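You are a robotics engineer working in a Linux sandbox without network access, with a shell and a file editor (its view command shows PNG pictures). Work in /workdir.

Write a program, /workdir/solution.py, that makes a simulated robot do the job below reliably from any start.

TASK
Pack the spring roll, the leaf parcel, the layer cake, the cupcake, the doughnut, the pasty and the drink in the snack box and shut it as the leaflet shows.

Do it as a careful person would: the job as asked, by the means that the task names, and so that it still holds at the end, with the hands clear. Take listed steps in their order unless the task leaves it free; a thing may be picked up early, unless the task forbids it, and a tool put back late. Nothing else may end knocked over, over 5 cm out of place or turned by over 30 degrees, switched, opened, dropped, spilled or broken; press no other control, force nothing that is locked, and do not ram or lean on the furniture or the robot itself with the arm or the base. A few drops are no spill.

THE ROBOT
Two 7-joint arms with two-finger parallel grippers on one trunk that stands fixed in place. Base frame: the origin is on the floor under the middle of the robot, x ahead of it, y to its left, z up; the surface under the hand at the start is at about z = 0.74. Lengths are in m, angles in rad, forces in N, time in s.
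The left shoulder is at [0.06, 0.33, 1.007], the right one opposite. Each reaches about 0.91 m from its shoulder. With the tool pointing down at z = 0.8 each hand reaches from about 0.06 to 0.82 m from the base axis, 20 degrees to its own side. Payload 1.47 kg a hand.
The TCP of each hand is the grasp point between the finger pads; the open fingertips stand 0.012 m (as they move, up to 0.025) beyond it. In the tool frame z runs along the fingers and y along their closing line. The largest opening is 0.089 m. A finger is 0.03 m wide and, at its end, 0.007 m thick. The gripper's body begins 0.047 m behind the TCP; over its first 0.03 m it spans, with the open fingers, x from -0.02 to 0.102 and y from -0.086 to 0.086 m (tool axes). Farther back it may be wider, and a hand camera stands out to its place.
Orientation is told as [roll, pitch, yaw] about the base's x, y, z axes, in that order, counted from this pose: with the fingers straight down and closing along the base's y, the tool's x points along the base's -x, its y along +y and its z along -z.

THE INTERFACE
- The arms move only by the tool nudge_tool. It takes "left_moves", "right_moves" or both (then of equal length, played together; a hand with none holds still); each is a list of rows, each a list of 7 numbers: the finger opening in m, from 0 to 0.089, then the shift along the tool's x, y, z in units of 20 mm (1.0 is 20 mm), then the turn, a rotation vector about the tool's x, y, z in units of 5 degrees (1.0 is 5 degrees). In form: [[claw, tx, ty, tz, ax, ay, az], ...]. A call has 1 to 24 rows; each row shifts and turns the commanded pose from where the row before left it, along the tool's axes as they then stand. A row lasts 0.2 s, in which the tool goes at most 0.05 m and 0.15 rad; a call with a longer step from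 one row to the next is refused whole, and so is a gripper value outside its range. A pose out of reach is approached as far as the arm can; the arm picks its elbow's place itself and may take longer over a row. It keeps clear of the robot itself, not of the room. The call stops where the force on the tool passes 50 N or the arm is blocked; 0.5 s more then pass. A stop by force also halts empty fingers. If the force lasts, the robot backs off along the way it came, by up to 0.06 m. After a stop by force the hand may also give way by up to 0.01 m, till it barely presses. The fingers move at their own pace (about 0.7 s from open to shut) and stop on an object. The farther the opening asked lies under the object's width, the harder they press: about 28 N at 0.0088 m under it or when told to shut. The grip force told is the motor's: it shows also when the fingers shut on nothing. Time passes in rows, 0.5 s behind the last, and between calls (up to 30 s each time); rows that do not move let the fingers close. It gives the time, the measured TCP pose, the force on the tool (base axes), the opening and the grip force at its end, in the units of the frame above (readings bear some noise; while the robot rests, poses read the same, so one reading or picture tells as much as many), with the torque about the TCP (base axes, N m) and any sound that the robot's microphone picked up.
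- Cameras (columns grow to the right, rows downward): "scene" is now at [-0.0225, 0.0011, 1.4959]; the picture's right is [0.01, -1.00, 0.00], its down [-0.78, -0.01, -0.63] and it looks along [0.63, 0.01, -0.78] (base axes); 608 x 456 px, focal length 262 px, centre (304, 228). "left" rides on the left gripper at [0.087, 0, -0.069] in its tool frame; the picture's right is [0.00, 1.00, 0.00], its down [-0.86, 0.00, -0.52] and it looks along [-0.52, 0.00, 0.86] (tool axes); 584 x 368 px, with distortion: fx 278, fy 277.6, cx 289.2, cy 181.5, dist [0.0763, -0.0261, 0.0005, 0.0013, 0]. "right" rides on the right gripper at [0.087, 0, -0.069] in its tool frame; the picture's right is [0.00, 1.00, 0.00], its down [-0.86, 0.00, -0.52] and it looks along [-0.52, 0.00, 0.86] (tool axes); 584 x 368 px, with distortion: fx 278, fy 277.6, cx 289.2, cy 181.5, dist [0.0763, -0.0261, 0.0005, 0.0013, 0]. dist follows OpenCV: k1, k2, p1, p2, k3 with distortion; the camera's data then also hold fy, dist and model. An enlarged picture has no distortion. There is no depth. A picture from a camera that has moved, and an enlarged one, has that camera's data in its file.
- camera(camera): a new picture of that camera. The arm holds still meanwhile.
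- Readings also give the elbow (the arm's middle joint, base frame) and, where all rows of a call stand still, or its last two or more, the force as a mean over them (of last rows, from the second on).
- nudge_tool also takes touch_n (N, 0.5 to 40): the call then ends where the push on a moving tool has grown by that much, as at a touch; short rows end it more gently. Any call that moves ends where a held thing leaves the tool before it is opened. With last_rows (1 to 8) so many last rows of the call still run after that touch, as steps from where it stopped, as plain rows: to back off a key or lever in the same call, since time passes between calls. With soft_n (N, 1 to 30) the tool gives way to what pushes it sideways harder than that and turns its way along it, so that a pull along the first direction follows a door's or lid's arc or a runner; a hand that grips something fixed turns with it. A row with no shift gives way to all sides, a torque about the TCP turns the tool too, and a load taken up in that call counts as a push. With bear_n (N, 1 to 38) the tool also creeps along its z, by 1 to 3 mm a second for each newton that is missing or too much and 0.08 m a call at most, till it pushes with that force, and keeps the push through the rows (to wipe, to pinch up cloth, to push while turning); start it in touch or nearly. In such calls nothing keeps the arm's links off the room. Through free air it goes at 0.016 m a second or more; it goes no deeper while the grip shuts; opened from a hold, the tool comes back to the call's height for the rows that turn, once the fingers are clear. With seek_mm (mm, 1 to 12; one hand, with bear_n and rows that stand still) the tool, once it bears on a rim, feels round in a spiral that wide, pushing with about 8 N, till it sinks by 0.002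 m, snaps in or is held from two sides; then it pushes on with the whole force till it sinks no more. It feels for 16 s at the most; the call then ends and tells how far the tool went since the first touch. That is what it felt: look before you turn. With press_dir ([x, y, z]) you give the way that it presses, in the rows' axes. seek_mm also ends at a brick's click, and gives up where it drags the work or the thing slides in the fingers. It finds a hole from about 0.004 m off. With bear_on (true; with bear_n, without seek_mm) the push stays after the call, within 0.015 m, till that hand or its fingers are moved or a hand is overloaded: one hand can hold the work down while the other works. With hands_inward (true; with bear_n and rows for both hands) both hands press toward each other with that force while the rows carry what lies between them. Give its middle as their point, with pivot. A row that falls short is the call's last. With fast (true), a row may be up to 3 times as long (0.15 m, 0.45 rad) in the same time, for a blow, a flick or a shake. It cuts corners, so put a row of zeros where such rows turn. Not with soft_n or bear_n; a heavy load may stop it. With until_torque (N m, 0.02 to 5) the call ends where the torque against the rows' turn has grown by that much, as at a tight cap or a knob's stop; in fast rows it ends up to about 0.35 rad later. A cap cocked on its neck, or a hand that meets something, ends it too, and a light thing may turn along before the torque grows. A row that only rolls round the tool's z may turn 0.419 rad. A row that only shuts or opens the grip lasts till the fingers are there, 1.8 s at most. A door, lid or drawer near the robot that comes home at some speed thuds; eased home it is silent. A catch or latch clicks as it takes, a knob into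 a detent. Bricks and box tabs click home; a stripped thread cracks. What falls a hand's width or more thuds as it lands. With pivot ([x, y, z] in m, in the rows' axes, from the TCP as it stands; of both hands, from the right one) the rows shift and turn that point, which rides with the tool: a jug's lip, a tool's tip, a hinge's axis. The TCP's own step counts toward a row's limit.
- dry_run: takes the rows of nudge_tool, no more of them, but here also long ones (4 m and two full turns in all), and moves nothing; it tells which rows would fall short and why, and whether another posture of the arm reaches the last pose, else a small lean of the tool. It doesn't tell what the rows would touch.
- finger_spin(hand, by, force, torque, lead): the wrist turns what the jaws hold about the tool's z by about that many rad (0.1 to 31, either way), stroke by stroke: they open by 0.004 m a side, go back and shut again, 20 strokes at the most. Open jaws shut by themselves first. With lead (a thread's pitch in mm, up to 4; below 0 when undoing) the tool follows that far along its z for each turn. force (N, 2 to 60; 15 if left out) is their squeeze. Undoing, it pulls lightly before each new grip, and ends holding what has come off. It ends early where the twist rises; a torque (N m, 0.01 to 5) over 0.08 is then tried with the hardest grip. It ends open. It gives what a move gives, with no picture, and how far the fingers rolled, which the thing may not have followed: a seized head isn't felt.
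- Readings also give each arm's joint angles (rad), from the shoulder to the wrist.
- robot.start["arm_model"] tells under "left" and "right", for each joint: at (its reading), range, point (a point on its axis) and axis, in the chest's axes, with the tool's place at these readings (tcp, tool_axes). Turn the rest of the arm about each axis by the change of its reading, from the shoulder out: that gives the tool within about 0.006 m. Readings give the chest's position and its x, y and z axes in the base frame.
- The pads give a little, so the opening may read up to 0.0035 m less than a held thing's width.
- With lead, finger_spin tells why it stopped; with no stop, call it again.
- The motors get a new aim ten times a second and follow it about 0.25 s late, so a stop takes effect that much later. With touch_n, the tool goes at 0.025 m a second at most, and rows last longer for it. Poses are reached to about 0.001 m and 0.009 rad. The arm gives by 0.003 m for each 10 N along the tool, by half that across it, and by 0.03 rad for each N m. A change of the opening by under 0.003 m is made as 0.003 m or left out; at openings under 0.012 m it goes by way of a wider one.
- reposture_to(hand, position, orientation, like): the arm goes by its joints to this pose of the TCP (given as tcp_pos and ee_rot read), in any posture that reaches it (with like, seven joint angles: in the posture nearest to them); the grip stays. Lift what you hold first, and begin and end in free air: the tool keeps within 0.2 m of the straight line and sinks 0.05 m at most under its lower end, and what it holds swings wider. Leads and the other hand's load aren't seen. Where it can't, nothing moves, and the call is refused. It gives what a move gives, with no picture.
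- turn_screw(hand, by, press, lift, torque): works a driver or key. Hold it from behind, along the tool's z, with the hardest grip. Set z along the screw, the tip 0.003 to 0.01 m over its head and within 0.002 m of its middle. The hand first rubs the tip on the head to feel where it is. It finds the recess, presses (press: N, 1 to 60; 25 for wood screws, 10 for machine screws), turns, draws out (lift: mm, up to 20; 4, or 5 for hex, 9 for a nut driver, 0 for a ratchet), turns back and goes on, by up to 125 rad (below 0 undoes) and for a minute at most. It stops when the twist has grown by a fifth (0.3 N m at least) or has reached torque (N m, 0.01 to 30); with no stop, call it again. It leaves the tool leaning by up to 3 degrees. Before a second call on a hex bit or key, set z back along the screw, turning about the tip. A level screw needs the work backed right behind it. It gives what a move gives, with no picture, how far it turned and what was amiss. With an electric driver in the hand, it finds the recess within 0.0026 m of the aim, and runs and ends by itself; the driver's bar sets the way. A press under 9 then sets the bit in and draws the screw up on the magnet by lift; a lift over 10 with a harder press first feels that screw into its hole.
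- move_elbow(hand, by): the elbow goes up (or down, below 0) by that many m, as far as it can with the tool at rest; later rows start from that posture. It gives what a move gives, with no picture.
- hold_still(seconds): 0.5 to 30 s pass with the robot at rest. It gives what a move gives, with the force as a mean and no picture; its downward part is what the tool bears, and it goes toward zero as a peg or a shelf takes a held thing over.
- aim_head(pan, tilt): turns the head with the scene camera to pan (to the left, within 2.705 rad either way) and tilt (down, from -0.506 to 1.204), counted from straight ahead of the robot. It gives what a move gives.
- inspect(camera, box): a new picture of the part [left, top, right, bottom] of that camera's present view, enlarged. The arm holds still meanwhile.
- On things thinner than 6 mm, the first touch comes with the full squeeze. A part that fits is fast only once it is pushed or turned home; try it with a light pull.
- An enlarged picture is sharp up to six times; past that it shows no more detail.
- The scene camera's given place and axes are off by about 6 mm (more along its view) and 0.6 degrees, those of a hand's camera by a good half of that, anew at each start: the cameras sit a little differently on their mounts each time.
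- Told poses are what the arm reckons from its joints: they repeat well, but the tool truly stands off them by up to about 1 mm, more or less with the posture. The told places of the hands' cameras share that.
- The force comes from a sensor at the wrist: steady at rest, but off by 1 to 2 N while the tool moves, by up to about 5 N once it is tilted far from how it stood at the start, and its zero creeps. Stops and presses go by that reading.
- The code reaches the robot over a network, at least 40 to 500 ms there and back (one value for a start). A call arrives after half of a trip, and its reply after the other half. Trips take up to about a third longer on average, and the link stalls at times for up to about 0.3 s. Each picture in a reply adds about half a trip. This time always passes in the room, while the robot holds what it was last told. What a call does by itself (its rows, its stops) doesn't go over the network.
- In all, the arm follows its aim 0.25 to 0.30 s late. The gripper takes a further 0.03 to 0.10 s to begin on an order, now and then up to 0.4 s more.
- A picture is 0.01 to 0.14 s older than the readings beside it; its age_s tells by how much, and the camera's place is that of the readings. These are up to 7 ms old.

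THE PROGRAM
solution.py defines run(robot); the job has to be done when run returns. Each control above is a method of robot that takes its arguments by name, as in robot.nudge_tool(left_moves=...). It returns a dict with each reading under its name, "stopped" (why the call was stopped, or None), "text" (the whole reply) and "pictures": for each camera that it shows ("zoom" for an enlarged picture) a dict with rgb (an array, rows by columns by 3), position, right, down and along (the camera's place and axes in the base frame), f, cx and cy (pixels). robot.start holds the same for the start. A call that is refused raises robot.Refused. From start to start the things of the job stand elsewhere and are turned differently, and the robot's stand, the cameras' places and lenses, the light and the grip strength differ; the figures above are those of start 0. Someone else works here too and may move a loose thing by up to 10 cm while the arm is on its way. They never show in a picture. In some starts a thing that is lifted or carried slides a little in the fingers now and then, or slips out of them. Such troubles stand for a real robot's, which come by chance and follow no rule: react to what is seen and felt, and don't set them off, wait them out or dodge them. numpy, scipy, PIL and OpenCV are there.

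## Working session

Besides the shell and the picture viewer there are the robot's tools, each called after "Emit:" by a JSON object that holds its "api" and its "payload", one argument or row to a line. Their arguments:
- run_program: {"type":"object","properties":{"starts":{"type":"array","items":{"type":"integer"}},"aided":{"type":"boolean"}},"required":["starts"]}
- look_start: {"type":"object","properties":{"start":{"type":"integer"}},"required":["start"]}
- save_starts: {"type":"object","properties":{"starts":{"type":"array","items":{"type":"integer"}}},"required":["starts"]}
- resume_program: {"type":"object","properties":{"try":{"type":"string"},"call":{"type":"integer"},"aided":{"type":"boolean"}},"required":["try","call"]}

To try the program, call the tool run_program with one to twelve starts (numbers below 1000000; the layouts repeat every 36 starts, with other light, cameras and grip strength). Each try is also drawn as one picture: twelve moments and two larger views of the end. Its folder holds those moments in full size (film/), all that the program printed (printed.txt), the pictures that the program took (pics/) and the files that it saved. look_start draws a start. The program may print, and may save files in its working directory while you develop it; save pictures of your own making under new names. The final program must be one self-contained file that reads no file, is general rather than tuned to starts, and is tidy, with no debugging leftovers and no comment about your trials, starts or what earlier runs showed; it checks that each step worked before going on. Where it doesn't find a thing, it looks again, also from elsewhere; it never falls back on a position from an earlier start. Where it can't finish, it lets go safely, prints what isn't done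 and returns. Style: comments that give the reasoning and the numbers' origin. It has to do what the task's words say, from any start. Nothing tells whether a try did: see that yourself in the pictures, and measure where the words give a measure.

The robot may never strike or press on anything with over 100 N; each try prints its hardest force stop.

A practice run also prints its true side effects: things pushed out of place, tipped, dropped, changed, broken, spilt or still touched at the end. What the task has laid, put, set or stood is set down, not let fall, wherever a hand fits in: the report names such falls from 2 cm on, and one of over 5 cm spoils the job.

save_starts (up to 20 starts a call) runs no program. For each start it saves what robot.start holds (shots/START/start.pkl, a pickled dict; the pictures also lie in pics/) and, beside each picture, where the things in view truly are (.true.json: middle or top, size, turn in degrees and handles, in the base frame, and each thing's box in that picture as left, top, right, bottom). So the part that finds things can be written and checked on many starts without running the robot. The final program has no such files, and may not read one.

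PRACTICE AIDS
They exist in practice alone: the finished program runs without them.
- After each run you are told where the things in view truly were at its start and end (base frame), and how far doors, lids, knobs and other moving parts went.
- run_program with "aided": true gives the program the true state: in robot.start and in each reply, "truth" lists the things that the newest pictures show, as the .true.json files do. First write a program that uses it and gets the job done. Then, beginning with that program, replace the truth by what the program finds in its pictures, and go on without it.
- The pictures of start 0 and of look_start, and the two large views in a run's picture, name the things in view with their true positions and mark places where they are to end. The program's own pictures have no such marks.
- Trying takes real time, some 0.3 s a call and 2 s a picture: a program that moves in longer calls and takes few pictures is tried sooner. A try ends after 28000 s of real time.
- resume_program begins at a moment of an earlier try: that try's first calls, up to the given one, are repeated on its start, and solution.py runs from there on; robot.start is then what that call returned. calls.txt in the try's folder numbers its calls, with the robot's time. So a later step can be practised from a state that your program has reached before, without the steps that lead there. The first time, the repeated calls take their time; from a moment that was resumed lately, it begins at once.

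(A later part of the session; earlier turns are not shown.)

```bash
cd /workdir/dev; cat p3_things.py p4_plan.py
```

```text
# ---------------------------------------------------------------- the box and the leaflet
# Box axes: origin on the table under the floor's middle, x toward the lid's hinge, y to the left.
# The sizes are those of the card, taken from close pictures.

RIM = .071      # the walls' height
BACK = .074     # from the middle to the front wall and to the back wall, which carries the hinge
LID = .145      # from the hinge to the tuck flap's crease
FLAP = .065
CREASE = .0975  # from the middle to a wing's crease; the side walls stand from 0.101 to 0.106
WING = [(.0085, 0), (.022, .005), (.0355, .017), (.047, .035), (.0625, .063), (.0625, .118), (0, .14)]  # out, along lid


def lid_frame(box, lid):
    """On the hinge, z along the lid; lid is 0 upright and 90 degrees shut."""
    return box @ shift(BACK, 0, RIM) @ turn(y=-lid)


def wing_frame(box, lid, fold, side):
    return lid_frame(box, lid) @ shift(y=side * CREASE) @ turn(z=side * fold)


def flap_frame(box, lid, fold):
    return lid_frame(box, lid) @ shift(z=LID) @ turn(y=-fold)


def both_sides(*lines):
    return [np.array(line) * [1, side, 1] for line in lines for side in (1, -1)]


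SHARP_EDGES = outline(*both_sides(  # the tray's rim, corners and foot, and the wings' outline
    [(-.073, .014, RIM), (-.073, .105, RIM)], [(-BACK, .1055, RIM), (-BACK, .1055, 0), (-BACK, 0, 0)],
    [(-BACK, .1068, RIM), (BACK, .1068, RIM)], [(-BACK, .101, RIM), (BACK, .101, RIM)],
    [(-BACK, .1055, 0), (BACK, .1055, 0)], [(BACK, CREASE + s, RIM + t) for s, t in WING]))
BOX_EDGES = np.concatenate([SHARP_EDGES, outline(*both_sides(  # with the shaded creases inside, and the flap
    [(-.05, .1, .002), (.073, .1, .002), (.073, 0, .002)], [(.073, .1, .002), (.073, .1, RIM)],
    [(BACK, y, RIM + LID + z) for y, z in ((.093, 0), (.093, .044), (.087, .059), (.072, FLAP), (0, FLAP))]))])
# What a shut box shows from the front: a dark seam along each side of the lid, and the front wall's edges and thumb
# notch. A wing that stays outside covers its seam, and a flap that stays outside covers the notch.
SHUT_SIGNS = [outline(*[[(-.07, side * y, RIM), (.07, side * y, RIM)] for y in (.0983, .1012)]) for side in (1, -1)] + [
    outline(*both_sides([(-BACK, .014, RIM), (-BACK, .1055, RIM), (-BACK, .1055, 0), (-BACK, 0, 0)])),
    outline([(-BACK, .0115 * np.cos(a), RIM - .0115 * np.sin(a)) for a in np.linspace(.3, np.pi - .3, 8)])]

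LEAFLET = turn(y=30 * DEG)  # the board, 0.42 by 0.305, leans back; origin in the middle of its foot
LEAFLET_EDGES = outline(*[apply(LEAFLET, [(0, y, z) for y, z in line]) for line in (
    [(-.21, .004), (.21, .004), (.21, .304), (-.21, .304), (-.21, .004)],
    [(-.085, .016), (-.184, .016), (-.184, .085), (-.085, .085), (-.085, .016)],
    *([(-.201, z), (.201, z)] for z in (.1005, .187)), *([(y, .013), (y, .274)] for y in (-.067, .067)),
    *([(y + .052, .066), (y + .017, .092), (y - .052, .067), (y - .052, .042), (y - .018, .017), (y + .052, .044),
       (y + .052, .066)] for y in (0, .135)))], spacing=.012)


# ---------------------------------------------------------------- the food
# Sizes are from close pictures. tips: how high the fingertips stay while they hold it. squeeze: how far under
# its width the fingers are sent; that gives 1 to 3 N (the first, third, fourth and fifth give 0.6 N a mm).
# spots: in box axes, where it is set down, then where it is pushed to. The gripper only fits over the
# middle of the box, so the first five are pushed out to the sides and the back; the last two fill the middle.

Food = namedtuple("Food", "length width height corner tips squeeze spots")
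FOODS = {
    "spring roll": Food(.078, .032, .026, .008, .010, .0035, [(-.017, .018), (-.017, .073)]),
    "leaf parcel": Food(.070, .030, .025, .008, .010, .0009, [(.006, -.02), (.035, -.02), (.035, -.073)]),
    "layer cake": Food(.056, .030, .024, .002, .009, .0015, [(-.035, -.02), (-.035, -.073)]),
    "cupcake": Food(.048, .048, .038, .024, .009, .005, [(0, -.013), (.046, -.028)]),
    "doughnut": Food(.054, .054, .021, .027, .003, .0045, [(-.003, .009), (.043, .027)]),
    "pasty": Food(.072, .032, .021, .016, .006, .0014, [(-.026, .022)]),
    "drink": Food(.055, .055, .040, .0275, .027, .003, [(-.027, -.026)]),
}
FLOOR = .002  # the top of the box's floor


# ---------------------------------------------------------------- keeping clear

class Stuck(Exception):
    """The job can't go on; the message says why."""


def slab(pose, low, high, corner=0.0):
    """A block between two corners in the axes of pose; its upright edges may be rounded."""
    return pose @ shift(*np.add(low, high) / 2), np.subtract(high, low) / 2, corner


def clearance(slabs, centres, radii):
    """The least distance between the balls (the last axis of centres) and the slabs."""
    least = np.inf
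    for pose, half, corner in slabs:
        out = np.abs((centres - pose[:3, 3]) @ pose[:3, :3]) - half
        flat = np.hypot(np.maximum(out[..., 0] + corner, 0), np.maximum(out[..., 1] + corner, 0)) - corner
        least = np.minimum(least, (np.hypot(np.maximum(flat, 0), np.maximum(out[..., 2], 0)) - radii).min(-1))
    return least


def food_balls(food, pose):
    """Balls that fill a food lying at pose."""
    r, end = max(food.width, food.height) / 2, (food.length - food.width) / 2
    return np.c_[apply(pose, [(x, 0, food.height / 2) for x in (-end, 0, end)]), [r] * 3]


class Scene:
    """Where things were last seen."""

    def __init__(self, box):
        self.bench = self.box = box
        self.leaflet = None
        self.foods = {}
        self.folds = 0.0, 0.0, 0.0  # of the lid, its wings and its flap

    def room(self):
        """The table, the wall at its right end and the other job's things on its left, each with a margin."""
        slabs = [slab(shift(z=TABLE), (-2, -2, -1), (2, 2, -.004)),
                 slab(self.bench, (-2, -1, -1), (2, -.55, 2)),
                 slab(self.bench, (-.4, .4, 0), (.5, 1.5, .09)), slab(self.bench, (.18, .46, 0), (.5, 1.5, .38))]
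        if self.leaflet is None:  # until it has been measured, keep off the whole corner that it stands in
            return slabs + [slab(self.bench, (.11, -.6, 0), (.5, -.03, .29))]
        return slabs + [slab(self.leaflet @ LEAFLET, (-.005, -.215, 0), (.02, .215, .313))]

    def tray(self):
        return [slab(self.box, (x - .001, -.106, 0), (x + .001, .106, RIM)) for x in (-BACK, BACK)] \
            + [slab(self.box, (-BACK, y - .003, 0), (BACK, y + .003, RIM)) for y in (-.103, .103)]

    def lid(self):
        lid, wings, flap = self.folds
        return [slab(lid_frame(self.box, lid), (-.002, -.1, 0), (.002, .1, LID)),
                slab(flap_frame(self.box, lid, flap), (-.002, -.093, 0), (.002, .093, FLAP))] \
            + [slab(wing_frame(self.box, lid, wings, side) @ shift(y=side * .031), (-.002, -.031, .01), (.002, .031, .14))
               for side in (1, -1)]

    def food_slabs(self, without=None):
        foods = [(FOODS[name], pose) for name, pose in self.foods.items() if name != without]
        return [slab(pose, (-f.length / 2, -f.width / 2, 0), (f.length / 2, f.width / 2, f.height), f.corner)
                for f, pose in foods]

    def slabs(self, without=None):
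        return self.room() + self.tray() + self.lid() + self.food_slabs(without)

    def in_box(self, name):
        """The food's pose in box axes if it lies in the box, else None."""
        pose = inverse(self.box) @ self.foods.get(name, shift(9))
        return pose if abs(pose[0, 3]) < BACK and abs(pose[1, 3]) < .1 else None

    def move_box(self, box):
        """What is in the box goes with it."""
        self.foods = {name: pose if self.in_box(name) is None else box @ self.in_box(name)
                      for name, pose in self.foods.items()}
        self.box = box

    def with_box(self, box):
        """The scene as it would be with the box at another place."""
        other = copy(self)
        other.move_box(box)
        return other


LEVERS = np.array([.5, .5, .3, .4, .2, .2, .1])  # about how far the hand goes for a radian of each joint


class Planner:
    """Finds postures and ways between them that touch nothing."""

    def __init__(self, rig):
        self.rig = rig

    def postures(self, hand, ways, balls, slabs, least=.001):
        """ways: (N, K) tool poses, each row to be passed on straight lines; balls: the hand and its load, which
        have to stay the distance least off the slabs.
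        Gives for each way the best first posture and its cost, which is infinite where there is none."""
        arm = self.rig.arm[hand]
        best, costs = np.zeros((len(ways), 7)), np.full(len(ways), np.inf)
        spare = clearance(slabs, apply(ways, balls[:, :3]), balls[:, 3]).min(1)
        free = np.flatnonzero(spare > least)
        for swivel in (-.7, -.35, 0, .35, .7) if len(free) else ():
            first, good = arm.solve(ways[free, 0], swivel)
            q, strain = first, np.zeros(len(free))
            for k in range(ways.shape[1]):
                last, (q, there) = q, arm.follow(q, ways[free, k])
                centres, radii = arm.shape(q, balls[:0])
                good &= there & arm.sound(q) & (clearance(slabs, centres, radii) > .015)
                # Fast joints mean a singular wrist; an elbow that swings inward nears the head and the other arm.
                strain = np.maximum(strain, np.abs(q - last).max(-1) + 5 * np.maximum(.24 - arm.side * centres[:, 3, 1], 0))
            cost = np.where(good, strain + .3 * abs(swivel) + .01 / (spare[free] - least + .002), np.inf)
            better = cost < costs[free]
            best[free[better]], costs[free[better]] = first[better], cost[better]
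        return best, costs

    def open_to(self, hand, way, balls, slabs, least):
        """Whether the arm can pass these tool poses from where it is without a touch."""
        arm, q = self.rig.arm[hand], self.rig.joints(hand)
        for pose in way:
            q, there = arm.follow(q, pose)
            if not there or np.minimum(q - arm.low, arm.high - q).min() < .01 or clearance(slabs, *arm.shape(q, balls)) < least:
                return False
        return True

    def spare(self, hand, q, balls, slabs):
        """The clearance of postures q from the slabs and from the other arm."""
        other = OTHER[hand]
        centres, radii = self.rig.arm[hand].shape(q, balls)
        theirs, sizes = self.rig.arm[other].shape(self.rig.joints(other), hand_balls(self.rig.gap[other]))
        apart = np.linalg.norm(centres[..., None, radii > .0075, :] - theirs[sizes > .0075, None], axis=-1) \
            - radii[radii > .0075] - sizes[sizes > .0075, None]
        return np.minimum(clearance(slabs, centres, radii), apart.min((-1, -2)) - .02)

    def routes(self, hand, q, balls, slabs, margin):
        """Lists of postures that lead to q with the joints moving evenly from one to the next. A swing is less
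        exact than rows, so its clearance has to grow from that of the two ends up to margin, over 0.4 m."""
        arm, start = self.rig.arm[hand], self.rig.joints(hand)
        balls = np.r_[balls, [[.094, 0, -.084, .03]]]  # the camera's corners, which may sweep round
        ends = np.array([start, q])
        least = self.spare(hand, ends, balls, slabs) - .004

        def length(a, b):
            return np.linalg.norm((b - a) * LEVERS, axis=-1)

        def extend(a, b):
            """The last clear posture on the way from a to b, and whether that is b."""
            way = np.linspace(a, b, 3 + int(np.abs(b - a).max() / .08))
            need = np.minimum((least + margin * length(way[:, None], ends) / .4).min(1), margin)
            clear = self.spare(hand, way, balls, slabs) > need
            return way[max(np.argmin(np.r_[clear, False]) - 1, 0)], clear.all()

        def shorten(route):
            if len(route) == 1:
                return []
            far = next(i for i in range(len(route) - 1, 0, -1) if i == 1 or extend(route[0], route[i])[1])
            return [route[far]] + shorten(route[far:])

        if extend(start, q)[1]:
            yield [q]
        # Else two trees grow from the ends, toward postures between them with the tool drawn up, back or aside.
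        chance = np.random.default_rng(0)
        between = start + chance.choice([0, 0, .5, 1, 1], (900, 1)) * (q - start)
        poses = arm.tool(between)
        poses[:, :3, 3] += chance.uniform([-.35, -.35, 0], [.08, .35, .35], (900, 3)) * chance.choice([.15, .5, 1], (900, 1)) ** [1, 1, .2]
        stops, there = arm.follow(between, poses, 8)
        trees = [[[start]], [[q]]]
        for stop in stops[there & arm.sound(stops)]:
            branches = []
            for tree in trees:
                branch = tree[length(np.array([branch[-1] for branch in tree]), stop).argmin()]
                stop, met = extend(branch[-1], stop)
                branches.append(branch + [stop])
                tree.append(branches[-1])
            if met:
                route = branches[0] + branches[1][-2::-1]
                yield shorten(route if route[0] is start else route[::-1])
            trees.reverse()

    def travel(self, hand, q, goal, balls, slabs):
        """Takes the hand to posture q (tool pose goal); the robot may refuse a way, then the next is tried."""
        for margin in (.04, .04, .025, .025):
            before = self.rig.joints(hand)
            found = self.routes(hand, q, balls, slabs, margin)
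            routes = list(islice(found, 1))
            if routes and len(routes[0]) > 1:
                routes += islice(found, 6)
                routes.sort(key=lambda route: (np.linalg.norm(np.diff([before] + route, axis=0) * LEVERS, axis=1) + .1).sum())
            for route in chain(routes, islice(found, 6)):
                if all(self.rig.swing(hand, stop) for stop in route[:-1]) and self.rig.swing(hand, q, goal):
                    return True
                if np.abs(self.rig.joints(hand) - before).max() > .01:
                    break
        return False
```

```bash
cd /workdir/dev; cat p6_pack.py
```

```text
# ---------------------------------------------------------------- the job

class Hands:
    """Moves that the packing and the shutting share."""

    def __init__(self, rig, eyes):
        self.rig, self.eyes, self.scene, self.plan = rig, eyes, eyes.scene, Planner(rig)

    def go(self, hand, ways, balls, slabs, costs=0.0, load=np.zeros((0, 4)), work=(), least=.001):
        """Takes the hand to the first pose of the cheapest of the ways that it can follow; gives its number, or None.
        work: more slabs, which the ways themselves may touch."""
        postures, strain = self.plan.postures(hand, ways, balls, slabs, least)
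        costs = costs + strain + .1 * np.abs(postures - self.rig.joints(hand)).max(1)
        moving = np.r_[hand_balls(self.rig.gap[hand]), load]
        for best in np.argsort(costs)[:3]:
            if np.isfinite(costs[best]) and self.plan.travel(hand, postures[best], ways[best, 0], moving, [*slabs, *work]):
                return best
        return None

    def face(self, hand, point, far, yaws=range(0, 360, 30)):
        """Aims the hand's camera at the point from about so far off, with the box not in between, if it can."""
        choices = np.array(list(product(yaws, (0, -20, 15), (1, .8, 1.2))))
        poses = np.array([shift(*point) @ turn(z=yaw * DEG) @ turn(y=pitch * DEG) @ DOWN
                          @ shift(*-CAMERA[:3, 3] - share * far * CAMERA[:3, 2]) for yaw, pitch, share in choices])
        sight = point + np.linspace(.1, 1, 60)[:, None] * ((poses @ CAMERA)[:, None, :3, 3] - point)
        costs = np.where(clearance(self.scene.lid() + self.scene.tray(), sight, 0) > .008, 0, np.inf)
        costs += np.abs(choices[:, 1]) / 100 + np.abs(choices[:, 2] - 1)
        wide = hand_balls(self.rig.gap[hand]) + [0, 0, 0, .025]
        return self.go(hand, poses[:, None], wide, self.scene.slabs(), costs) is not None

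    def withdraw(self, hand):
        """Draws the hand back to its own side, over the table's near edge."""
        x, y, _ = self.rig.pose(hand)[:3, 3]
        if x < .36 and SIDE[hand] * y > .31:
            return
        poses = np.array([shift(.33, SIDE[hand] * y, 1.02) @ turn(z=yaw * DEG) @ DOWN
                          for y in (.36, .32) for yaw in range(0, 360, 45)])
        if self.go(hand, poses[:, None], hand_balls(self.rig.gap[hand]), self.scene.slabs()) is None:
            raise Stuck(f"the {hand} arm finds no way back")

    def make_way(self, hand):
        self.withdraw(OTHER[hand])

    def slide_box(self, place):
        """Pinches the top of a side wall (these are double, and stiff lengthwise) and slides the box to place."""
        rig, scene, gap = self.rig, self.scene, .035

        def way(hold):
            return [shift(z=.07) @ scene.box @ hold] + [blend(scene.box, place, s) @ hold for s in (0, .5, 1)]

        holds = np.array([shift(-.025, side * .103, RIM - .02) @ turn(y=pitch * DEG) @ DOWN @ shift(z=-tip_depth(0))
                          for side in (1, -1) for pitch in (0, -10)])
        ways, balls, slabs = np.array([way(hold) for hold in holds]), hand_balls(gap), scene.room() + scene.food_slabs()
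        across = {hand: .3 * (holds[:, 1, 3] * SIDE[hand] < 0) for hand in HANDS}
        hand = min(HANDS, key=lambda h: (self.plan.postures(h, ways, balls, slabs)[1] + across[h]).min())
        self.make_way(hand)
        rig.fingers(**{hand: gap})
        best = self.go(hand, ways, balls, slabs, across[hand], work=scene.tray() + scene.lid())
        if best is None:
            raise Stuck("no hand gets to the box's side")
        before = scene.box
        self.eyes.look(hand)
        if apart(before, scene.box) > .02:
            return
        over, at, _, there = way(holds[best])
        rig.glide(hand, over)
        if rig.glide(hand, at, .02):
            rig.fingers(**{hand: 0})
            if .003 < rig.now[hand + "_width"] < .012:  # the wall reads 0.007
                rig.glide(hand, there, .01)
                scene.move_box(rig.aim[hand] @ inverse(holds[best]))
            rig.fingers(**{hand: gap})
        rig.glide(hand, shift(z=.07) @ rig.aim[hand])
        self.eyes.look(hand)


Grip = namedtuple("Grip", "pose yaw width skew gap cost")


def grips(food):
    """Ways to hold a food: the tool's pose in its axes, the width between the fingers, the angle by which they turn it
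    as they close, their opening on the way down, and how ill the grip suits."""
    if food.length == food.width:
        choices = [(yaw, 0, 0, 0, food.width) for yaw in range(0, 360, 15)]
    else:  # across it: in its middle or a little short of that, with a sideways lean, or askew; else by its ends
        choices = [(yaw, *way, food.width) for yaw in (0, 180) for way in
                   [(0, 0, 0), (0, .009, 0)] + [(roll, 0, 0) for roll in (-10, 10, -18, 18)] + [(0, 0, skew) for skew in (-20, 20, -35, 35)]]
        choices += [(yaw, 0, 0, 0, food.length) for yaw in (90, 270)]
    for (yaw, roll, short, skew, width), pitch in product(choices, (0, -10, 10, -20, 20, -30, 30, -40, 40, -52, 52)):
        T = turn(z=yaw * DEG) @ shift(-short) @ turn(y=pitch * DEG) @ turn(x=roll * DEG) @ DOWN
        # The pads' middle line goes through the food's middle, and their lowest corner is at the height of tips.
        tips = (.003 if roll else food.tips) + .016 * abs(np.sin(pitch * DEG)) + (width / 2 + .012) * abs(T[2, 1])
        pads = (tips + food.height) / 2
        T[:3, 3] += [0, 0, pads] + T[:3, 2] * ((tips - pads) / T[2, 2] - tip_depth(width))
        gap = min(width + .022 + .0005 * abs(skew), .089)  # the pads' corners take 0.7 mm a degree
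        yield Grip(T, yaw * DEG, width, skew * DEG, gap, abs(pitch) / 50 + (abs(pitch) > 45) + (roll / 12) ** 2 + 20 * short
                   + abs(skew) / 15 + 2 * (width > food.width))


Option = namedtuple("Option", "cost hand grip straight")  # straight: it can go into the box as it is held
LOOSE = .008    # the fingers' opening beyond the food's width on letting go
BRUSH = -.004   # a pushing hand may brush the card, which gives
HOVER = .095    # how high over its place a food travels: the rim and a finger's width


def holding(grip):
    """The hand both as it holds and as it lets go."""
    return np.r_[hand_balls(grip.width), hand_balls(min(grip.width + LOOSE, .089))]


def pick_way(food, grip):
    tool = food @ turn(z=grip.skew) @ grip.pose
    return [tool @ shift(z=-.08), tool @ shift(z=-.035), tool, shift(z=.03) @ tool]


def put_way(tool):
    return [shift(z=HOVER) @ tool, shift(z=HOVER / 2) @ tool, tool]


class Packer(Hands):
    seen = ()     # the foods in the last picture of the box
    least = .001  # the clearance that a pick needs
    dazzled = False  # whether the last pick lost sight of a food that hadn't moved

    # -- looking round

    def survey(self):
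        """Measures the box and the leaflet from near by, and finds the foods."""
        scene = self.scene
        self.make_way("right")
        if self.face("right", apply(scene.box, [(.01, 0, RIM)])[0], .26, yaws=(0, 30, -30)):
            self.eyes.look("right")
        scene.bench = scene.box
        for far in (.45, .35):
            if scene.leaflet is None and self.face("right", apply(scene.bench, [(.17, -.27, .03)])[0], far, yaws=(0, 20, -20)):
                self.eyes.find_leaflet("right")
        if self.face("left", apply(scene.bench, [(.12, .18, 0)])[0], .4):
            self.eyes.look("left")
        self.search(*FOODS)

    def search(self, *names):
        """Looks from more and more places until these foods are found: behind the box, in it, and round it."""
        places = [self.scene.box @ shift(*place) for place in ((.2, .06), (.2, -.1), (-.01, 0))]
        places += [self.scene.bench @ shift(u, v) for u in (-.18, .05, .25) for v in (-.25, 0, .25)]
        for place in [None] + places:
            if all(name in self.scene.foods for name in names):
                return
            if place is None:
                for hand in HANDS:
                    self.withdraw(hand)
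                self.eyes.look("scene")
                continue
            for hand in sorted(HANDS, key=lambda h: -SIDE[h] * place[1, 3]):
                self.make_way(hand)
                if self.face(hand, place[:3, 3] + [0, 0, .02], .3):
                    self.eyes.look(hand)
                    break

    def confirm(self, names, seen=()):
        """Looks into the box from the front and the sides until these foods have shown; those that don't are forgotten."""
        missing = set(names) - set(seen)
        for hand, yaws in (("right", (0, 30)), ("left", (-60, -90)), ("right", (60, 90))):
            if missing:
                print('   confirm', missing)  #D
                self.make_way(hand)
                if self.face(hand, apply(self.scene.box, [(-.01, 0, .06)])[0], .22, yaws):
                    missing -= self.eyes.look(hand)
        for name in missing:
            self.scene.foods.pop(name, None)

    # -- choosing

    @staticmethod
    def spot(scene, name):
        """The free place nearest to the food's own where an upright hand can set it down in the box, and the room
        that it leaves all round, up to 3 mm."""
        food = FOODS[name]
        grip = next(grips(food))
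        offsets = sorted(product(np.arange(-12, 13) * .003, repeat=2), key=np.linalg.norm)
        places = np.array([scene.box @ shift(*np.add(food.spots[0], offset), FLOOR) for offset in offsets])
        hand, load = holding(grip), food_balls(food, np.eye(4))
        room = np.minimum(clearance(scene.slabs(name), apply(places @ grip.pose, hand[:, :3]), hand[:, 3]),
                          clearance(scene.tray() + scene.food_slabs(name), apply(places, load[:, :3]), load[:, 3]))
        room = np.minimum(room, .003)
        return places[room.argmax()], room.max()

    def options(self, scene, name, among=None):
        """All ways to take the food, the best first."""
        slabs, (spot, room), found = scene.slabs(name), self.spot(scene, name), []
        among = among or list(product(HANDS, grips(FOODS[name])))
        for hand, gap in sorted({(hand, grip.gap) for hand, grip in among}):
            some = [grip for h, grip in among if (h, grip.gap) == (hand, gap)]
            ways = np.array([pick_way(scene.foods[name], grip) for grip in some])
            picks = self.plan.postures(hand, ways, hand_balls(gap), slabs, self.least)
            some = [(q, cost + grip.cost, grip) for q, cost, grip in zip(*picks, some) if np.isfinite(cost)]
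            if some:
                ways = np.array([put_way(spot @ turn(z=-grip.yaw) @ grip.pose) for *_, grip in some])
                for (q, cost, grip), end, put in zip(some, *self.plan.postures(hand, ways, holding(some[0][2]), slabs, room - .002)):
                    straight = np.isfinite(put) and grip.cost < .4
                    found.append(Option(cost + (.05 * np.abs(end - q).max() if straight else 1.3), hand, grip, straight))
        return sorted(found, key=lambda option: option.cost)

    def room_for(self, name, worst, least):
        """Where the lid keeps the hand off a food: a place for the box, at least so far off, that costs less than worst,
        the slabs that the box sweeps on its way, and the foods in that way."""
        scene = self.scene
        boxless = scene.with_box(shift(z=-1) @ scene.box)
        among = [(option.hand, option.grip) for option in self.options(boxless, name)[:40]]
        loose = {other: food_balls(FOODS[other], pose) for other, pose in scene.foods.items() if scene.in_box(other) is None}
        places = []
        for du, dv in product(np.arange(0, -.21, -.04), np.arange(-.12, .13, .04)):
            place = scene.bench @ shift(du, dv)
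            swept = [slab(blend(scene.box, place, s), (-BACK, -.106, 0), (BACK, .106, RIM)) for s in np.linspace(0, 1, 9)]
            blocking = [other for other, b in loose.items()
                        if clearance(swept[1:], b[:, :3], b[:, 3]) < min(.012, clearance(swept[:1], b[:, :3], b[:, 3]))]
            wing = apply(place, [(BACK, -.16, RIM + .06), (BACK, -.16, RIM + .12)])
            # Nearer than 0.39, or in front of a shoulder, the wrist can't stand as the packing needs it.
            if place[0, 3] > .39 and abs(place[1, 3]) < .19 and apart(place, scene.box) > least \
                    and name not in blocking and clearance(scene.room(), wing, 0) > .02:
                places.append((.7 + 4 * apart(place, scene.box) + 1.2 * len(blocking), place, swept, blocking))
        best = None
        for cost, place, swept, blocking in sorted(places, key=lambda p: p[0]):
            if among and cost + .7 < worst:
                options = self.options(scene.with_box(place), name, among)
                if options and cost + options[0].cost < worst and all(self.options(scene, other) for other in blocking):
                    worst, best = cost + options[0].cost, (place, swept, blocking)
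        return best

    # -- doing

    def reach(self, name, options):
        """Takes an open hand over the food by one of the best options; gives that, or None."""
        for option in options[:1] + options[2:9:3]:
            gap = option.grip.gap
            self.make_way(option.hand)
            self.rig.fingers(**{option.hand: gap})
            way = np.array([pick_way(self.scene.foods[name], option.grip)])
            if self.go(option.hand, way, hand_balls(gap), self.scene.slabs(name), work=self.scene.food_slabs(), least=self.least) is not None:
                return option
        return None

    def squeeze(self, hand, name, grip):
        """Closes in the least steps that the fingers take, as a fast closing dents, until they press on the food."""
        width = grip.width
        for opening in np.arange(width + .009, grip.gap - .012, .006)[::-1] if grip.skew else ():
            self.rig.fingers(**{hand: opening})
        for more in (0, .0009, .0018, .003, .005, .007):
            gap = width - FOODS[name].squeeze - more
            for opening in np.arange(gap, width - more + .0032, .0032)[::-1]:
                self.rig.fingers(**{hand: opening})
            f0 = self.rig.now[hand + '_finger_force']  #D
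            if self.rig.grips(hand):
                if more or f0 > 4 and name != 'drink': print('   gap %.1f w %.1f' % (gap * 1000, self.rig.now[hand + '_width'] * 1000), f0, self.rig.now[hand + '_finger_force'])  #D
                return True
        return False

    def pick(self, name, hand, grip):
        """From over the food, goes down in two steps with a look before each and after them, as it may be moved
        meanwhile; then lifts it. Gives the grip as it turned out, or None with the hand back up and empty."""
        rig, scene = self.rig, self.scene
        gap, top = rig.gap[hand], rig.aim[hand]
        for stage, leeway in enumerate((.025, .012, .008)):
            before, seen = scene.foods[name], name in self.eyes.look(hand)
            food = scene.foods[name]
            if not (seen or self.dazzled and stage > 0) or apart(before, food) > leeway or abs(heading(inverse(before) @ food)) > 20 * leeway:
                print('   moved at stage', stage, seen, apart(before, food).round(3))  #D
                break
            way = np.array(pick_way(food, grip))
            if stage < 2 and not self.plan.open_to(hand, way, hand_balls(gap), scene.slabs(name), self.least - .003):
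                print('   blocked at stage', stage)  #D
                break
            if stage == 0:
                top = way[0]
                rig.glide(hand, top)
                rig.glide(hand, way[1], .02)
            elif stage == 1:
                if not rig.glide(hand, way[2], touch_n=4):
                    break
            elif self.squeeze(hand, name, grip):
                # The fingers centre it and set it square; along the pads it stays where it was seen.
                low, along = rig.aim[hand], np.array([np.cos(grip.yaw), np.sin(grip.yaw), 0])
                off = along @ ((inverse(food @ turn(z=grip.skew)) @ low)[:3, 3] - grip.pose[:3, 3])
                grip = grip._replace(pose=shift(*off * along) @ grip.pose)
                rig.glide(hand, shift(z=.03) @ low, .015)
                sag = self.eyes.sag(hand, name, grip.pose)
                if sag is not None and sag < .007:
                    return grip
                print('   on lifting', sag)  #D
                if sag is not None:  # it hangs by its top edge, and is better taken anew
                    rig.glide(hand, shift(z=sag - .002) @ low, .003, touch_n=2)
                    scene.foods[name] = food @ turn(z=grip.skew)
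        rig.fingers(**{hand: gap})
        rig.glide(hand, top)
        if name not in self.eyes.look(hand):
            scene.foods.pop(name, None)
        self.dazzled = not seen and name in scene.foods and apart(before, scene.foods[name]) < .005
        return None

    def put(self, name, hand, grip, places, costs=0.0, least=.001):
        """Carries the food to the best of places(), and sets it down there. Tells whether the hand is free again."""
        rig, scene = self.rig, self.scene
        load = food_balls(FOODS[name], inverse(grip.pose))
        for patience in (.006, .006, .02, .02):  # how far over its place it may be let go, if something stops the hand
            ways = np.array([put_way(place @ grip.pose) for place in places()])
            best = self.go(hand, ways, holding(grip), scene.slabs(name), costs, load, least=least)
            sag = self.eyes.sag(hand, name, grip.pose)
            if sag is None:
                print('   lost on the way')  #D
                return True
            if best is None or apart(ways[best, 2], places()[best] @ grip.pose) > .02:
                continue
            place = places()[best]
            tool = shift(z=sag) @ place @ grip.pose
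            rig.glide(hand, shift(z=HOVER) @ tool)
            if rig.glide(hand, shift(z=.012) @ tool, touch_n=4):
                rig.glide(hand, shift(z=-.002 - sag / 2) @ tool, .003, touch_n=2)
            down = rig.aim[hand][2, 3] - tool[2, 3] < patience
            if sag > .004 or not down: print('   sag', sag, 'over', (rig.aim[hand][2, 3] - tool[2, 3]).round(3))  #D
            if down:
                rig.fingers(**{hand: min(grip.width + LOOSE, .089)})
                scene.foods[name] = place
            rig.glide(hand, shift(z=HOVER) @ tool)
            if down:
                self.seen = self.eyes.look(hand)
                return True
        return False

    def set_aside(self, name, hand, grip, keep_free=()):
        """Sets the food down on the open table, where an upright hand can take it."""
        scene = self.scene
        spots = np.array([shift(x, y, TABLE) for x in np.arange(.32, .63, .05) for y in np.arange(-.35, .36, .05)])
        slabs = scene.slabs(name)[1:] + list(keep_free)
        room = clearance(slabs, spots[:, None, :3, 3] + [[0, 0, .03], [0, 0, .12]], np.array([.04, .07]))
        room[(inverse(scene.bench) @ spots)[:, 0, 3] < -.29] = 0  # the table's edge is 0.365 from where the box stood
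        room[np.abs((inverse(scene.box) @ spots)[:, :2, 3]).max(1) < .11] = 0
        costs = np.linalg.norm(spots[:, :2, 3] - [.42, .1 * SIDE[hand]], axis=1) * 3 + .02 / np.clip(room, 1e-4, .06)
        some = np.argsort(costs)[:10]
        turns = [turn(z=yaw * DEG) for yaw in range(0, 360, 30)]
        if not self.put(name, hand, grip, lambda: [spots[i] @ T for i in some for T in turns], np.repeat(costs[some], len(turns))):
            self.rig.glide(hand, shift(z=TABLE - scene.foods[name][2, 3]) @ self.rig.aim[hand], .003, touch_n=2)
            raise Stuck(f"there's no way to a place for the {name}")

    def push_ways(self, name, goal):
        """The opening, the tool's ways (over it, behind it, at the goal, backed off) and their costs for a push over
        the box's floor. The edges of two fingers keep a round food on course, and set a long one square."""
        box, food, start = self.scene.box, FOODS[name], self.scene.in_box(name)
        course = np.arctan2(*np.subtract(goal, start[:2, 3])[::-1])
        yaw, gap = course - wrap(course, 90 * DEG) * 2 / 3, .026
        first = last = np.sqrt(food.width ** 2 - gap ** 2) / 2  # from the food's middle back to the fingers
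        # The hand leans toward the robot to stay off the lid.
        choices = [(about, share * lean, lean, 0) for about, share, lean in product((0, 180), (0, 1), (0, 7, 12, 17, 28, 32))]
        if food.length > food.width:
            yaw, gap = course - wrap(course, 90 * DEG), .016
            skew = heading(start) - yaw
            first = (food.length * abs(np.cos(skew)) + food.width * abs(np.sin(skew))) / 2
            last = (food.length if abs(np.cos(skew)) > .7 else food.width) / 2
            if abs(np.sin(yaw)) > .7:  # in the box's front the hand only fits with a finger's back ahead, rolled off the wall
                choices += [(about, 0, 0, roll) for about in (90, 270) for roll in (6, 12)]
        ahead, balls = np.array([np.cos(yaw), np.sin(yaw)]), hand_balls(gap)

        def tool(place, behind, about, lean, roll=0):
            T = shift(*place - (behind + (gap / 2 + .0115 if about % 180 else .016)) * ahead) @ turn(y=-lean * DEG) \
                @ turn(x=roll * DEG * ahead[1]) @ turn(z=yaw + about * DEG) @ DOWN @ shift(z=-tip_depth(gap))
            return box @ shift(z=FLOOR + .006 - (apply(T, balls[:, :3])[:, 2] - balls[:, 3]).min()) @ T

        ways = [[shift(z=HOVER) @ tool(start[:2, 3], first, about, early), tool(start[:2, 3], first + .005, about, early),
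                 tool(goal, last, about, lean, roll), tool(goal, last + .005, about, lean, roll)]
                for about, early, lean, roll in choices]
        return gap, np.array(ways), np.array(choices)[:, 2] / 100

    def push(self, name, goal):
        rig, scene = self.rig, self.scene
        gap, ways, costs = self.push_ways(name, goal)
        balls, slabs = hand_balls(gap), scene.slabs(name)
        totals = {hand: (self.plan.postures(hand, ways, balls, slabs, BRUSH)[1] + costs).min()
                  + .5 * (apart(rig.pose(hand), ways[0, 0]) > .15) for hand in HANDS}
        hand = min(totals, key=totals.get)
        if not np.isfinite(totals[hand]):
            print('  no push', sorted(clearance(slabs, apply(ways, balls[:, :3]), balls[:, 3]).round(3).tolist(), key=min)[-1])  #D
            return False
        self.make_way(hand)
        rig.fingers(**{hand: gap})
        best = self.go(hand, ways, balls, slabs, costs, least=BRUSH)
        if best is None:
            return False
        _, behind, there, off = ways[best]
        if rig.glide(hand, behind, touch_n=4) and rig.glide(hand, there, .007):
            start = scene.in_box(name)
            scene.foods[name] = scene.box @ shift(*goal - start[:2, 3]) @ start
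            rig.glide(hand, off)
        rig.glide(hand, shift(z=HOVER) @ rig.aim[hand])
        self.seen = self.eyes.look(hand)
        return True

    def stow(self, name, last_only=False):
        """Pushes a food that lies in the box to its own place."""
        tell(self, name, 'set')  #D
        for goal in FOODS[name].spots[1:][-1 if last_only else 0:]:
            for _ in range(2):
                pose = self.scene.in_box(name)
                if pose is None or np.linalg.norm(pose[:2, 3] - goal) < .008 or not self.push(name, goal):
                    break
                tell(self, name, 'pushed')  #D

    def pack(self, name):
        scene, cramped, misses = self.scene, False, 0
        self.least, self.dazzled = Packer.least, False
        for _ in range(12):
            self.search(name)
            if name not in scene.foods:
                raise Stuck(f"the {name} can't be found")
            if scene.in_box(name) is not None:
                return self.stow(name)
            for other in FOODS:
                if self.spot(scene, name)[1] < 0 and scene.in_box(other) is not None:
                    self.stow(other, last_only=True)
            options = [] if cramped else self.options(scene, name)
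            cost = options[0].cost if options else np.inf
            room = self.room_for(name, cost, .06 if cramped else .02) if cost > 2.8 else None
            taken, keep_free = name, ()
            if room:
                place, keep_free, blocking = room
                print(name, 'room', (inverse(scene.bench) @ place)[:2, 3].round(2), blocking)  #D
                if not blocking:
                    self.slide_box(place)
                    cramped = False
                    continue
                taken, options = blocking[0], self.options(scene, blocking[0])
            option = self.reach(taken, options[misses // 3 * 4:] or options)  # after three misses, other grips
            cramped = option is None and bool(options) and not cramped
            if option is None:  # next, with the box elsewhere, or so close by things that the hand may brush them
                print('   no route')  #D
                self.least = max(self.least - .003, -.008)
                continue
            _, hand, grip, straight = option
            print(taken[:5], hand[0], '%.1f %.1f' % (option.cost, grip.cost), 'ok' if straight else 'aside\n', *(['room %.0f' % (self.spot(scene, name)[1] * 1000)] if self.spot(scene, name)[1] < .003 else []), end='')  #D
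            grip = self.pick(taken, hand, grip)
            if grip is None:
                misses += 1
                continue
            if straight and taken == name and self.put(name, hand, grip, lambda: [self.spot(scene, name)[0] @ turn(z=-grip.yaw)],
                                                       least=self.spot(scene, name)[1] - .006):
                if scene.in_box(name) is not None:
                    self.confirm([name], self.seen)
            else:
                self.set_aside(taken, hand, grip, keep_free)
        raise Stuck(f"the {name} didn't get into the box")

    def pack_all(self):
        """Packs them in their order, brings the box back to where it stood, and sees that they are all in it."""
        scene = self.scene
        for _ in range(3):
            for name in FOODS:
                if scene.in_box(name) is None:
                    self.pack(name)
            self.confirm(FOODS, self.seen)
            for _ in range(3):
                if apart(scene.box, scene.bench) > .02 or abs(heading(inverse(scene.bench) @ scene.box)) > 8 * DEG:
                    self.slide_box(scene.bench)
            if all(scene.in_box(name) is not None for name in FOODS):
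                return
        raise Stuck("not all the food stays in the box")
```

```bash
cd /workdir/dev; cat p2_see.py p5a_food.py
```

```text
# ---------------------------------------------------------------- pictures

class View:
    """A picture with its lens bend taken out, and the pose of its camera (x right, y down, z along)."""

    def __init__(self, picture, mount=np.eye(4)):
        self.rgb = np.ascontiguousarray(picture["rgb"])
        f = picture["f"]
        self.K = np.array([[f, 0, picture["cx"] - .5], [0, picture.get("fy", f), picture["cy"] - .5], [0, 0, 1]])
        self.frame = np.ones(self.rgb.shape[:2], np.float32)  # 1 where there is picture
        if picture.get("dist") is not None:
            self.rgb, self.frame = (cv2.undistort(image, self.K, np.array(picture["dist"])) for image in (self.rgb, self.frame))
        self.frame = cv2.erode(self.frame, np.ones((5, 5)), borderValue=0)
        self.told = shift(*picture["position"])
        self.told[:3, :3] = np.transpose([picture["right"], picture["down"], picture["along"]])
        self.pose = self.told @ mount
        self.slopes = {}

    def project(self, points):
        """Columns and rows of these points; those behind the camera land far outside."""
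        X = (points - self.pose[:3, 3]) @ self.pose[:3, :3]
        return (X @ self.K.T)[..., :2] / np.maximum(X[..., 2:], 1e-3)

    def on_level(self, pixels, z):
        rays = np.c_[pixels, np.ones(len(pixels))] @ (self.pose[:3, :3] @ inverse(self.K)).T
        return self.pose[:3, 3] + rays * (z - self.pose[2, 3]) / np.minimum(rays[:, 2:], -1e-3)

    def sample(self, image, points):
        """The values of a float image at a grid of points; 0 outside."""
        return cv2.remap(image, self.project(points).astype(np.float32), None, cv2.INTER_LINEAR)

    def shows(self, points, slabs, grow=0.0, short=0.0):
        """Whether a grid of points lies in the picture, with no slab in the line of sight up to short before them."""
        clear = self.sample(self.frame, points) > .99
        rays = points - self.pose[:3, 3]
        end = 1 - short / np.linalg.norm(rays, axis=-1)
        for pose, half, _ in slabs:
            origin, ray = (self.pose[:3, 3] - pose[:3, 3]) @ pose[:3, :3], rays @ pose[:3, :3] + 1e-12
            middle, reach = -origin / ray, (half + grow) / np.abs(ray)
            clear &= np.maximum((middle - reach).max(-1), 0) > np.minimum((middle + reach).min(-1), end)
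        return clear

    def edge_strength(self, pixels, normals, blur):
        """0 to 1: how sharply the brightness changes across the given lines, blur pixels round them."""
        if blur not in self.slopes:
            grey = cv2.GaussianBlur(np.log(self.rgb.mean(2, dtype=np.float32) + 12), (0, 0), .8)
            gx, gy = np.gradient(grey)[::-1]
            size = gx * gx + gy * gy + .02 ** 2  # 2 % a pixel is about the grain: weaker slopes fade out
            tensor = np.dstack([gx * gx - gy * gy, 2 * gx * gy]) / size[..., None]  # by the doubled angle
            self.slopes[blur] = cv2.GaussianBlur(tensor * np.minimum(size, .15 ** 2)[..., None] ** .25 / .15 ** .5, (0, 0), blur)
        T = cv2.remap(self.slopes[blur], pixels.astype(np.float32), None, cv2.INTER_LINEAR)
        nx, ny = normals[..., 0], normals[..., 1]
        return (T[..., 0] * (nx * nx - ny * ny) + T[..., 1] * 2 * nx * ny) / (nx * nx + ny * ny + 1e-12)


def outline(*lines, spacing=.008):
    """Short pieces (N, 2, 3) along these chains of corners."""
    pieces = []
    for line in map(np.array, lines):
        for a, b in zip(line, line[1:]):
            points = np.linspace(a, b, max(2, round(np.linalg.norm(b - a) / spacing) + 1))
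            pieces += list(zip(points, points[1:]))
    return np.array(pieces)


def edge_score(view, pieces, poses, size):
    """Mean edge strength along the pieces for each of the poses; size (m) is how far off an edge still counts."""
    points = apply(poses, pieces.reshape(-1, 3))
    ends = view.project(points).reshape(len(poses), -1, 2, 2)
    scale = view.K[0, 0] / np.linalg.norm(points[len(poses) // 2].mean(0) - view.pose[:3, 3])
    along = ends[:, :, 1] - ends[:, :, 0]
    return view.edge_strength(ends.mean(2), along[..., ::-1] * [1, -1], max(.7, 2 ** round(np.log2(size * scale)))).mean(1)


def nudged(pose, steps):
    """The pose moved by each (shift, rotation vector) of steps, in its own axes."""
    T = np.tile(np.eye(4), (len(steps), 1, 1))
    T[:, :3, :3], T[:, :3, 3] = Rotation.from_rotvec(steps[:, 3:]).as_matrix(), steps[:, :3]
    return pose @ T


def fit_edges(view, pieces, pose, reach, step, finest=.0004, stay=0.0):
    """The pose at which the pieces lie best on the picture's edges, within reach (three shifts, three turns)
    of the given one: a grid search, then finer ones round its best places. Gives the pose and its score.
    stay (score a square metre) keeps it from drifting along edges that leave a direction open."""
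    unit = np.r_[np.ones(3), np.ones(3) / np.abs(pieces[..., :2]).max()]
    free = np.array(reach) > 0

    def grid(counts, size):
        return np.stack(np.meshgrid(*[np.arange(-n, n + 1) for n in counts]), -1).reshape(-1, 6) * size * unit

    def worth(poses, size):
        return edge_score(view, pieces, poses, size / 2) - stay * np.square(poses[:, :3, 3] - pose[:3, 3]).sum(1)

    poses = nudged(pose, grid(np.round(reach / unit / step), step))
    scores = np.concatenate([worth(part, step) for part in np.array_split(poses, len(poses) // 2000 + 1)])
    results = []
    for _ in range(4):
        best, size = poses[scores.argmax()], step
        scores[np.linalg.norm(poses[:, :3, 3] - best[:3, 3], axis=1) < 1.5 * step] = -1
        while size > finest:
            size /= 2
            near = nudged(best, grid(2 * free, size))
            score = worth(near, size)
            best = near[score.argmax()]
        results.append((best, score.max()))
    return max(results, key=lambda r: r[1])


# ---------------------------------------------------------------- finding the food
# A tint is (log red / green, log blue / green), counted from the table's own, which takes the camera's colour cast
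# out. From light to shade each surface moves along a line of tints; these were read off close pictures.
# profile: of the part that has the colour, (height, how far it lies inside the food's outline) in mm.

Look = namedtuple("Look", "tints profile")
PLAIN = (-.03, .08), (.13, -.27)  # the table and the card
LOOKS = {  # the surest colours first
    "leaf parcel": Look(((-.35, -.45), (-.62, -.92)), ((2, 3), (7, 1.5), (17, 1), (21, 2.5), (24, 7))),
    "drink": Look(((-.3, .35), (-.9, .6)), ((40, 4),)),
    "layer cake": Look(((.7, .13), (1.25, .2)), ((23, 1),)),
    "spring roll": Look(((.29, -.58), (.45, -.8)), ((2, 4), (11, 1), (21, 3), (24, 9))),
    "pasty": Look(((.13, -.48), (.26, -.85)), ((7, 2), (14, 8), (21, 12))),
    "cupcake": Look(((.2, .18), (.42, .22)), ((22, 1), (32, 3), (39, 11))),
    "doughnut": Look(((.14, .02), (.5, -.3)), ((11, 1.5), (15, 2), (19, 5.5))),
}
GRID = np.stack(np.meshgrid(*[np.arange(-64, 65) * .001] * 2), -1)  # the patch that a food is measured on

Sighting = namedtuple("Sighting", "pose match share")  # how well outline and colour agree; how much of it is in view


def tints(view):
    logs = np.log(cv2.GaussianBlur(view.rgb.astype(np.float32), (0, 0), 1) + 2)
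    return logs[..., ::2] - logs[..., 1:2]


def colour_masks(view, table):
    """For each food, the pixels whose tint is nearest to its line, without specks, thin fringes and holes."""
    tint, distances = tints(view) - np.float32(table), []
    for a, b in np.float32([look.tints for look in LOOKS.values()] + [PLAIN]):
        along = np.clip((tint - a) @ (b - a) / ((b - a) @ (b - a)), 0, 1)
        distances.append(cv2.magnitude(*cv2.split(tint - a - along[..., None] * (b - a))))
    nearest, masks = np.argmin(distances, 0), {}
    # Glare pales the cake's top to the cupcake's pink. Yet at a like brightness it has only half the blue to its red.
    cake, cupcake = (list(LOOKS).index(name) for name in ("layer cake", "cupcake"))
    _, pink = cv2.connectedComponents(cv2.morphologyEx(np.uint8(nearest == cupcake), cv2.MORPH_OPEN, np.ones((3, 3))))
    border = tint[..., 0] * (.18 + view.rgb[..., 0] / 800)
    nearest[(pink > 0) & (np.bincount(pink.ravel(), (tint[..., 1] - border).ravel()) < 0)[pink]] = cake
    for number, name in enumerate(LOOKS):
        mask = cv2.morphologyEx(np.uint8(nearest == number), cv2.MORPH_OPEN, np.ones((3, 3)))
        masks[name] = np.zeros(mask.shape, np.float32)
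        for blob in cv2.findContours(mask, cv2.RETR_EXTERNAL, cv2.CHAIN_APPROX_SIMPLE)[0]:
            cv2.fillConvexPoly(masks[name], cv2.convexHull(blob), 1)
    return masks


def outside(name, points, slopes, place):
    """How far each line of sight passes outside the food that lies at place (x, y, heading). A line is given by
    its point on the table and its sideways travel for a metre of height."""
    food, (heights, insets) = FOODS[name], np.transpose(LOOKS[name].profile) / 1000
    cos, sin = np.cos(place[2]), np.sin(place[2])
    out = np.abs((points + heights[:, None, None] * slopes - place[:2]) @ [[cos, -sin], [sin, cos]]) \
        - (food.length / 2 - food.corner, food.width / 2 - food.corner)
    distance = np.hypot(*np.maximum(out, 0).T) + np.minimum(out.max(-1), 0).T - food.corner
    return (distance + insets).min(1)


def colour_level(name):
    return np.mean(LOOKS[name].profile, 0)[0] / 1000


def fit_food(view, masks, name, guess, slabs, headings=(0,)):
    """Lays the food's outline on the rim of its colour, near the pose guess. Where the rim runs along something
    that may hide the food, it isn't used; what the rest leaves open stays as guessed. headings: the turns
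    from the guess to begin at; with none, the guess is only judged."""
    level = colour_level(name)
    patch = apply(guess, np.dstack([GRID, np.full(GRID.shape[:2], level)]))
    clear = view.shows(patch, slabs, grow=.002)
    colour = np.uint8(view.sample(masks[name], patch) > .5)
    if name == "drink":  # a lamp mirrored in its foil may cut the blue in two, by a stripe a centimetre wide
        colour = cv2.morphologyEx(colour, cv2.MORPH_CLOSE, np.ones((17, 17)))
    count, blobs, stats, _ = cv2.connectedComponentsWithStats(colour & clear)
    if count < 2:
        return Sighting(guess, 0, 0)
    colour = blobs == 1 + stats[1:, cv2.CC_STAT_AREA].argmax()
    clear &= colour | (view.sample(sum(masks.values()) - masks[name], patch) < .1)
    rim = colour & (cv2.erode(np.uint8(colour), None) == 0) & (cv2.erode(np.uint8(clear), np.ones((5, 5)), borderValue=0) > 0)
    eye = (inverse(guess) @ view.pose)[:3, 3]
    slopes = (eye[:2] - GRID) / (eye[2] - level)
    points = GRID - level * slopes

    def errors(place, start):
        return np.r_[outside(name, points[rim], slopes[rim], place), (place - start) * [.2, .2, .005]] / .001

    starts = [np.r_[GRID[colour].mean(0) * (len(headings) > 1), angle] for angle in headings]
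    fits = [least_squares(errors, start, args=[start], loss="soft_l1", x_scale=[1, 1, 30], xtol=1e-3, max_nfev=20)
            for start in starts]
    place = min(fits, key=lambda fit: fit.cost).x if fits else np.zeros(3)
    shape = outside(name, points.reshape(-1, 2), slopes.reshape(-1, 2), place).reshape(colour.shape) < 0
    return Sighting(guess @ shift(*place[:2]) @ turn(z=place[2]),
                    (shape & colour).sum() / ((shape & clear) | colour).sum(), (shape & clear).sum() / max(shape.sum(), 1))


def finger_slabs(tool, gap):
    """The pads, and the links that stand out behind them."""
    return [slab(tool @ turn(z=angle), (-.016, gap / 2 + .002, -.09), (.016, gap / 2 + wide, tip_depth(gap) - back))
            for angle in (0, np.pi) for wide, back in ((.008, 0), (.018, .016), (.04, .05))]
```

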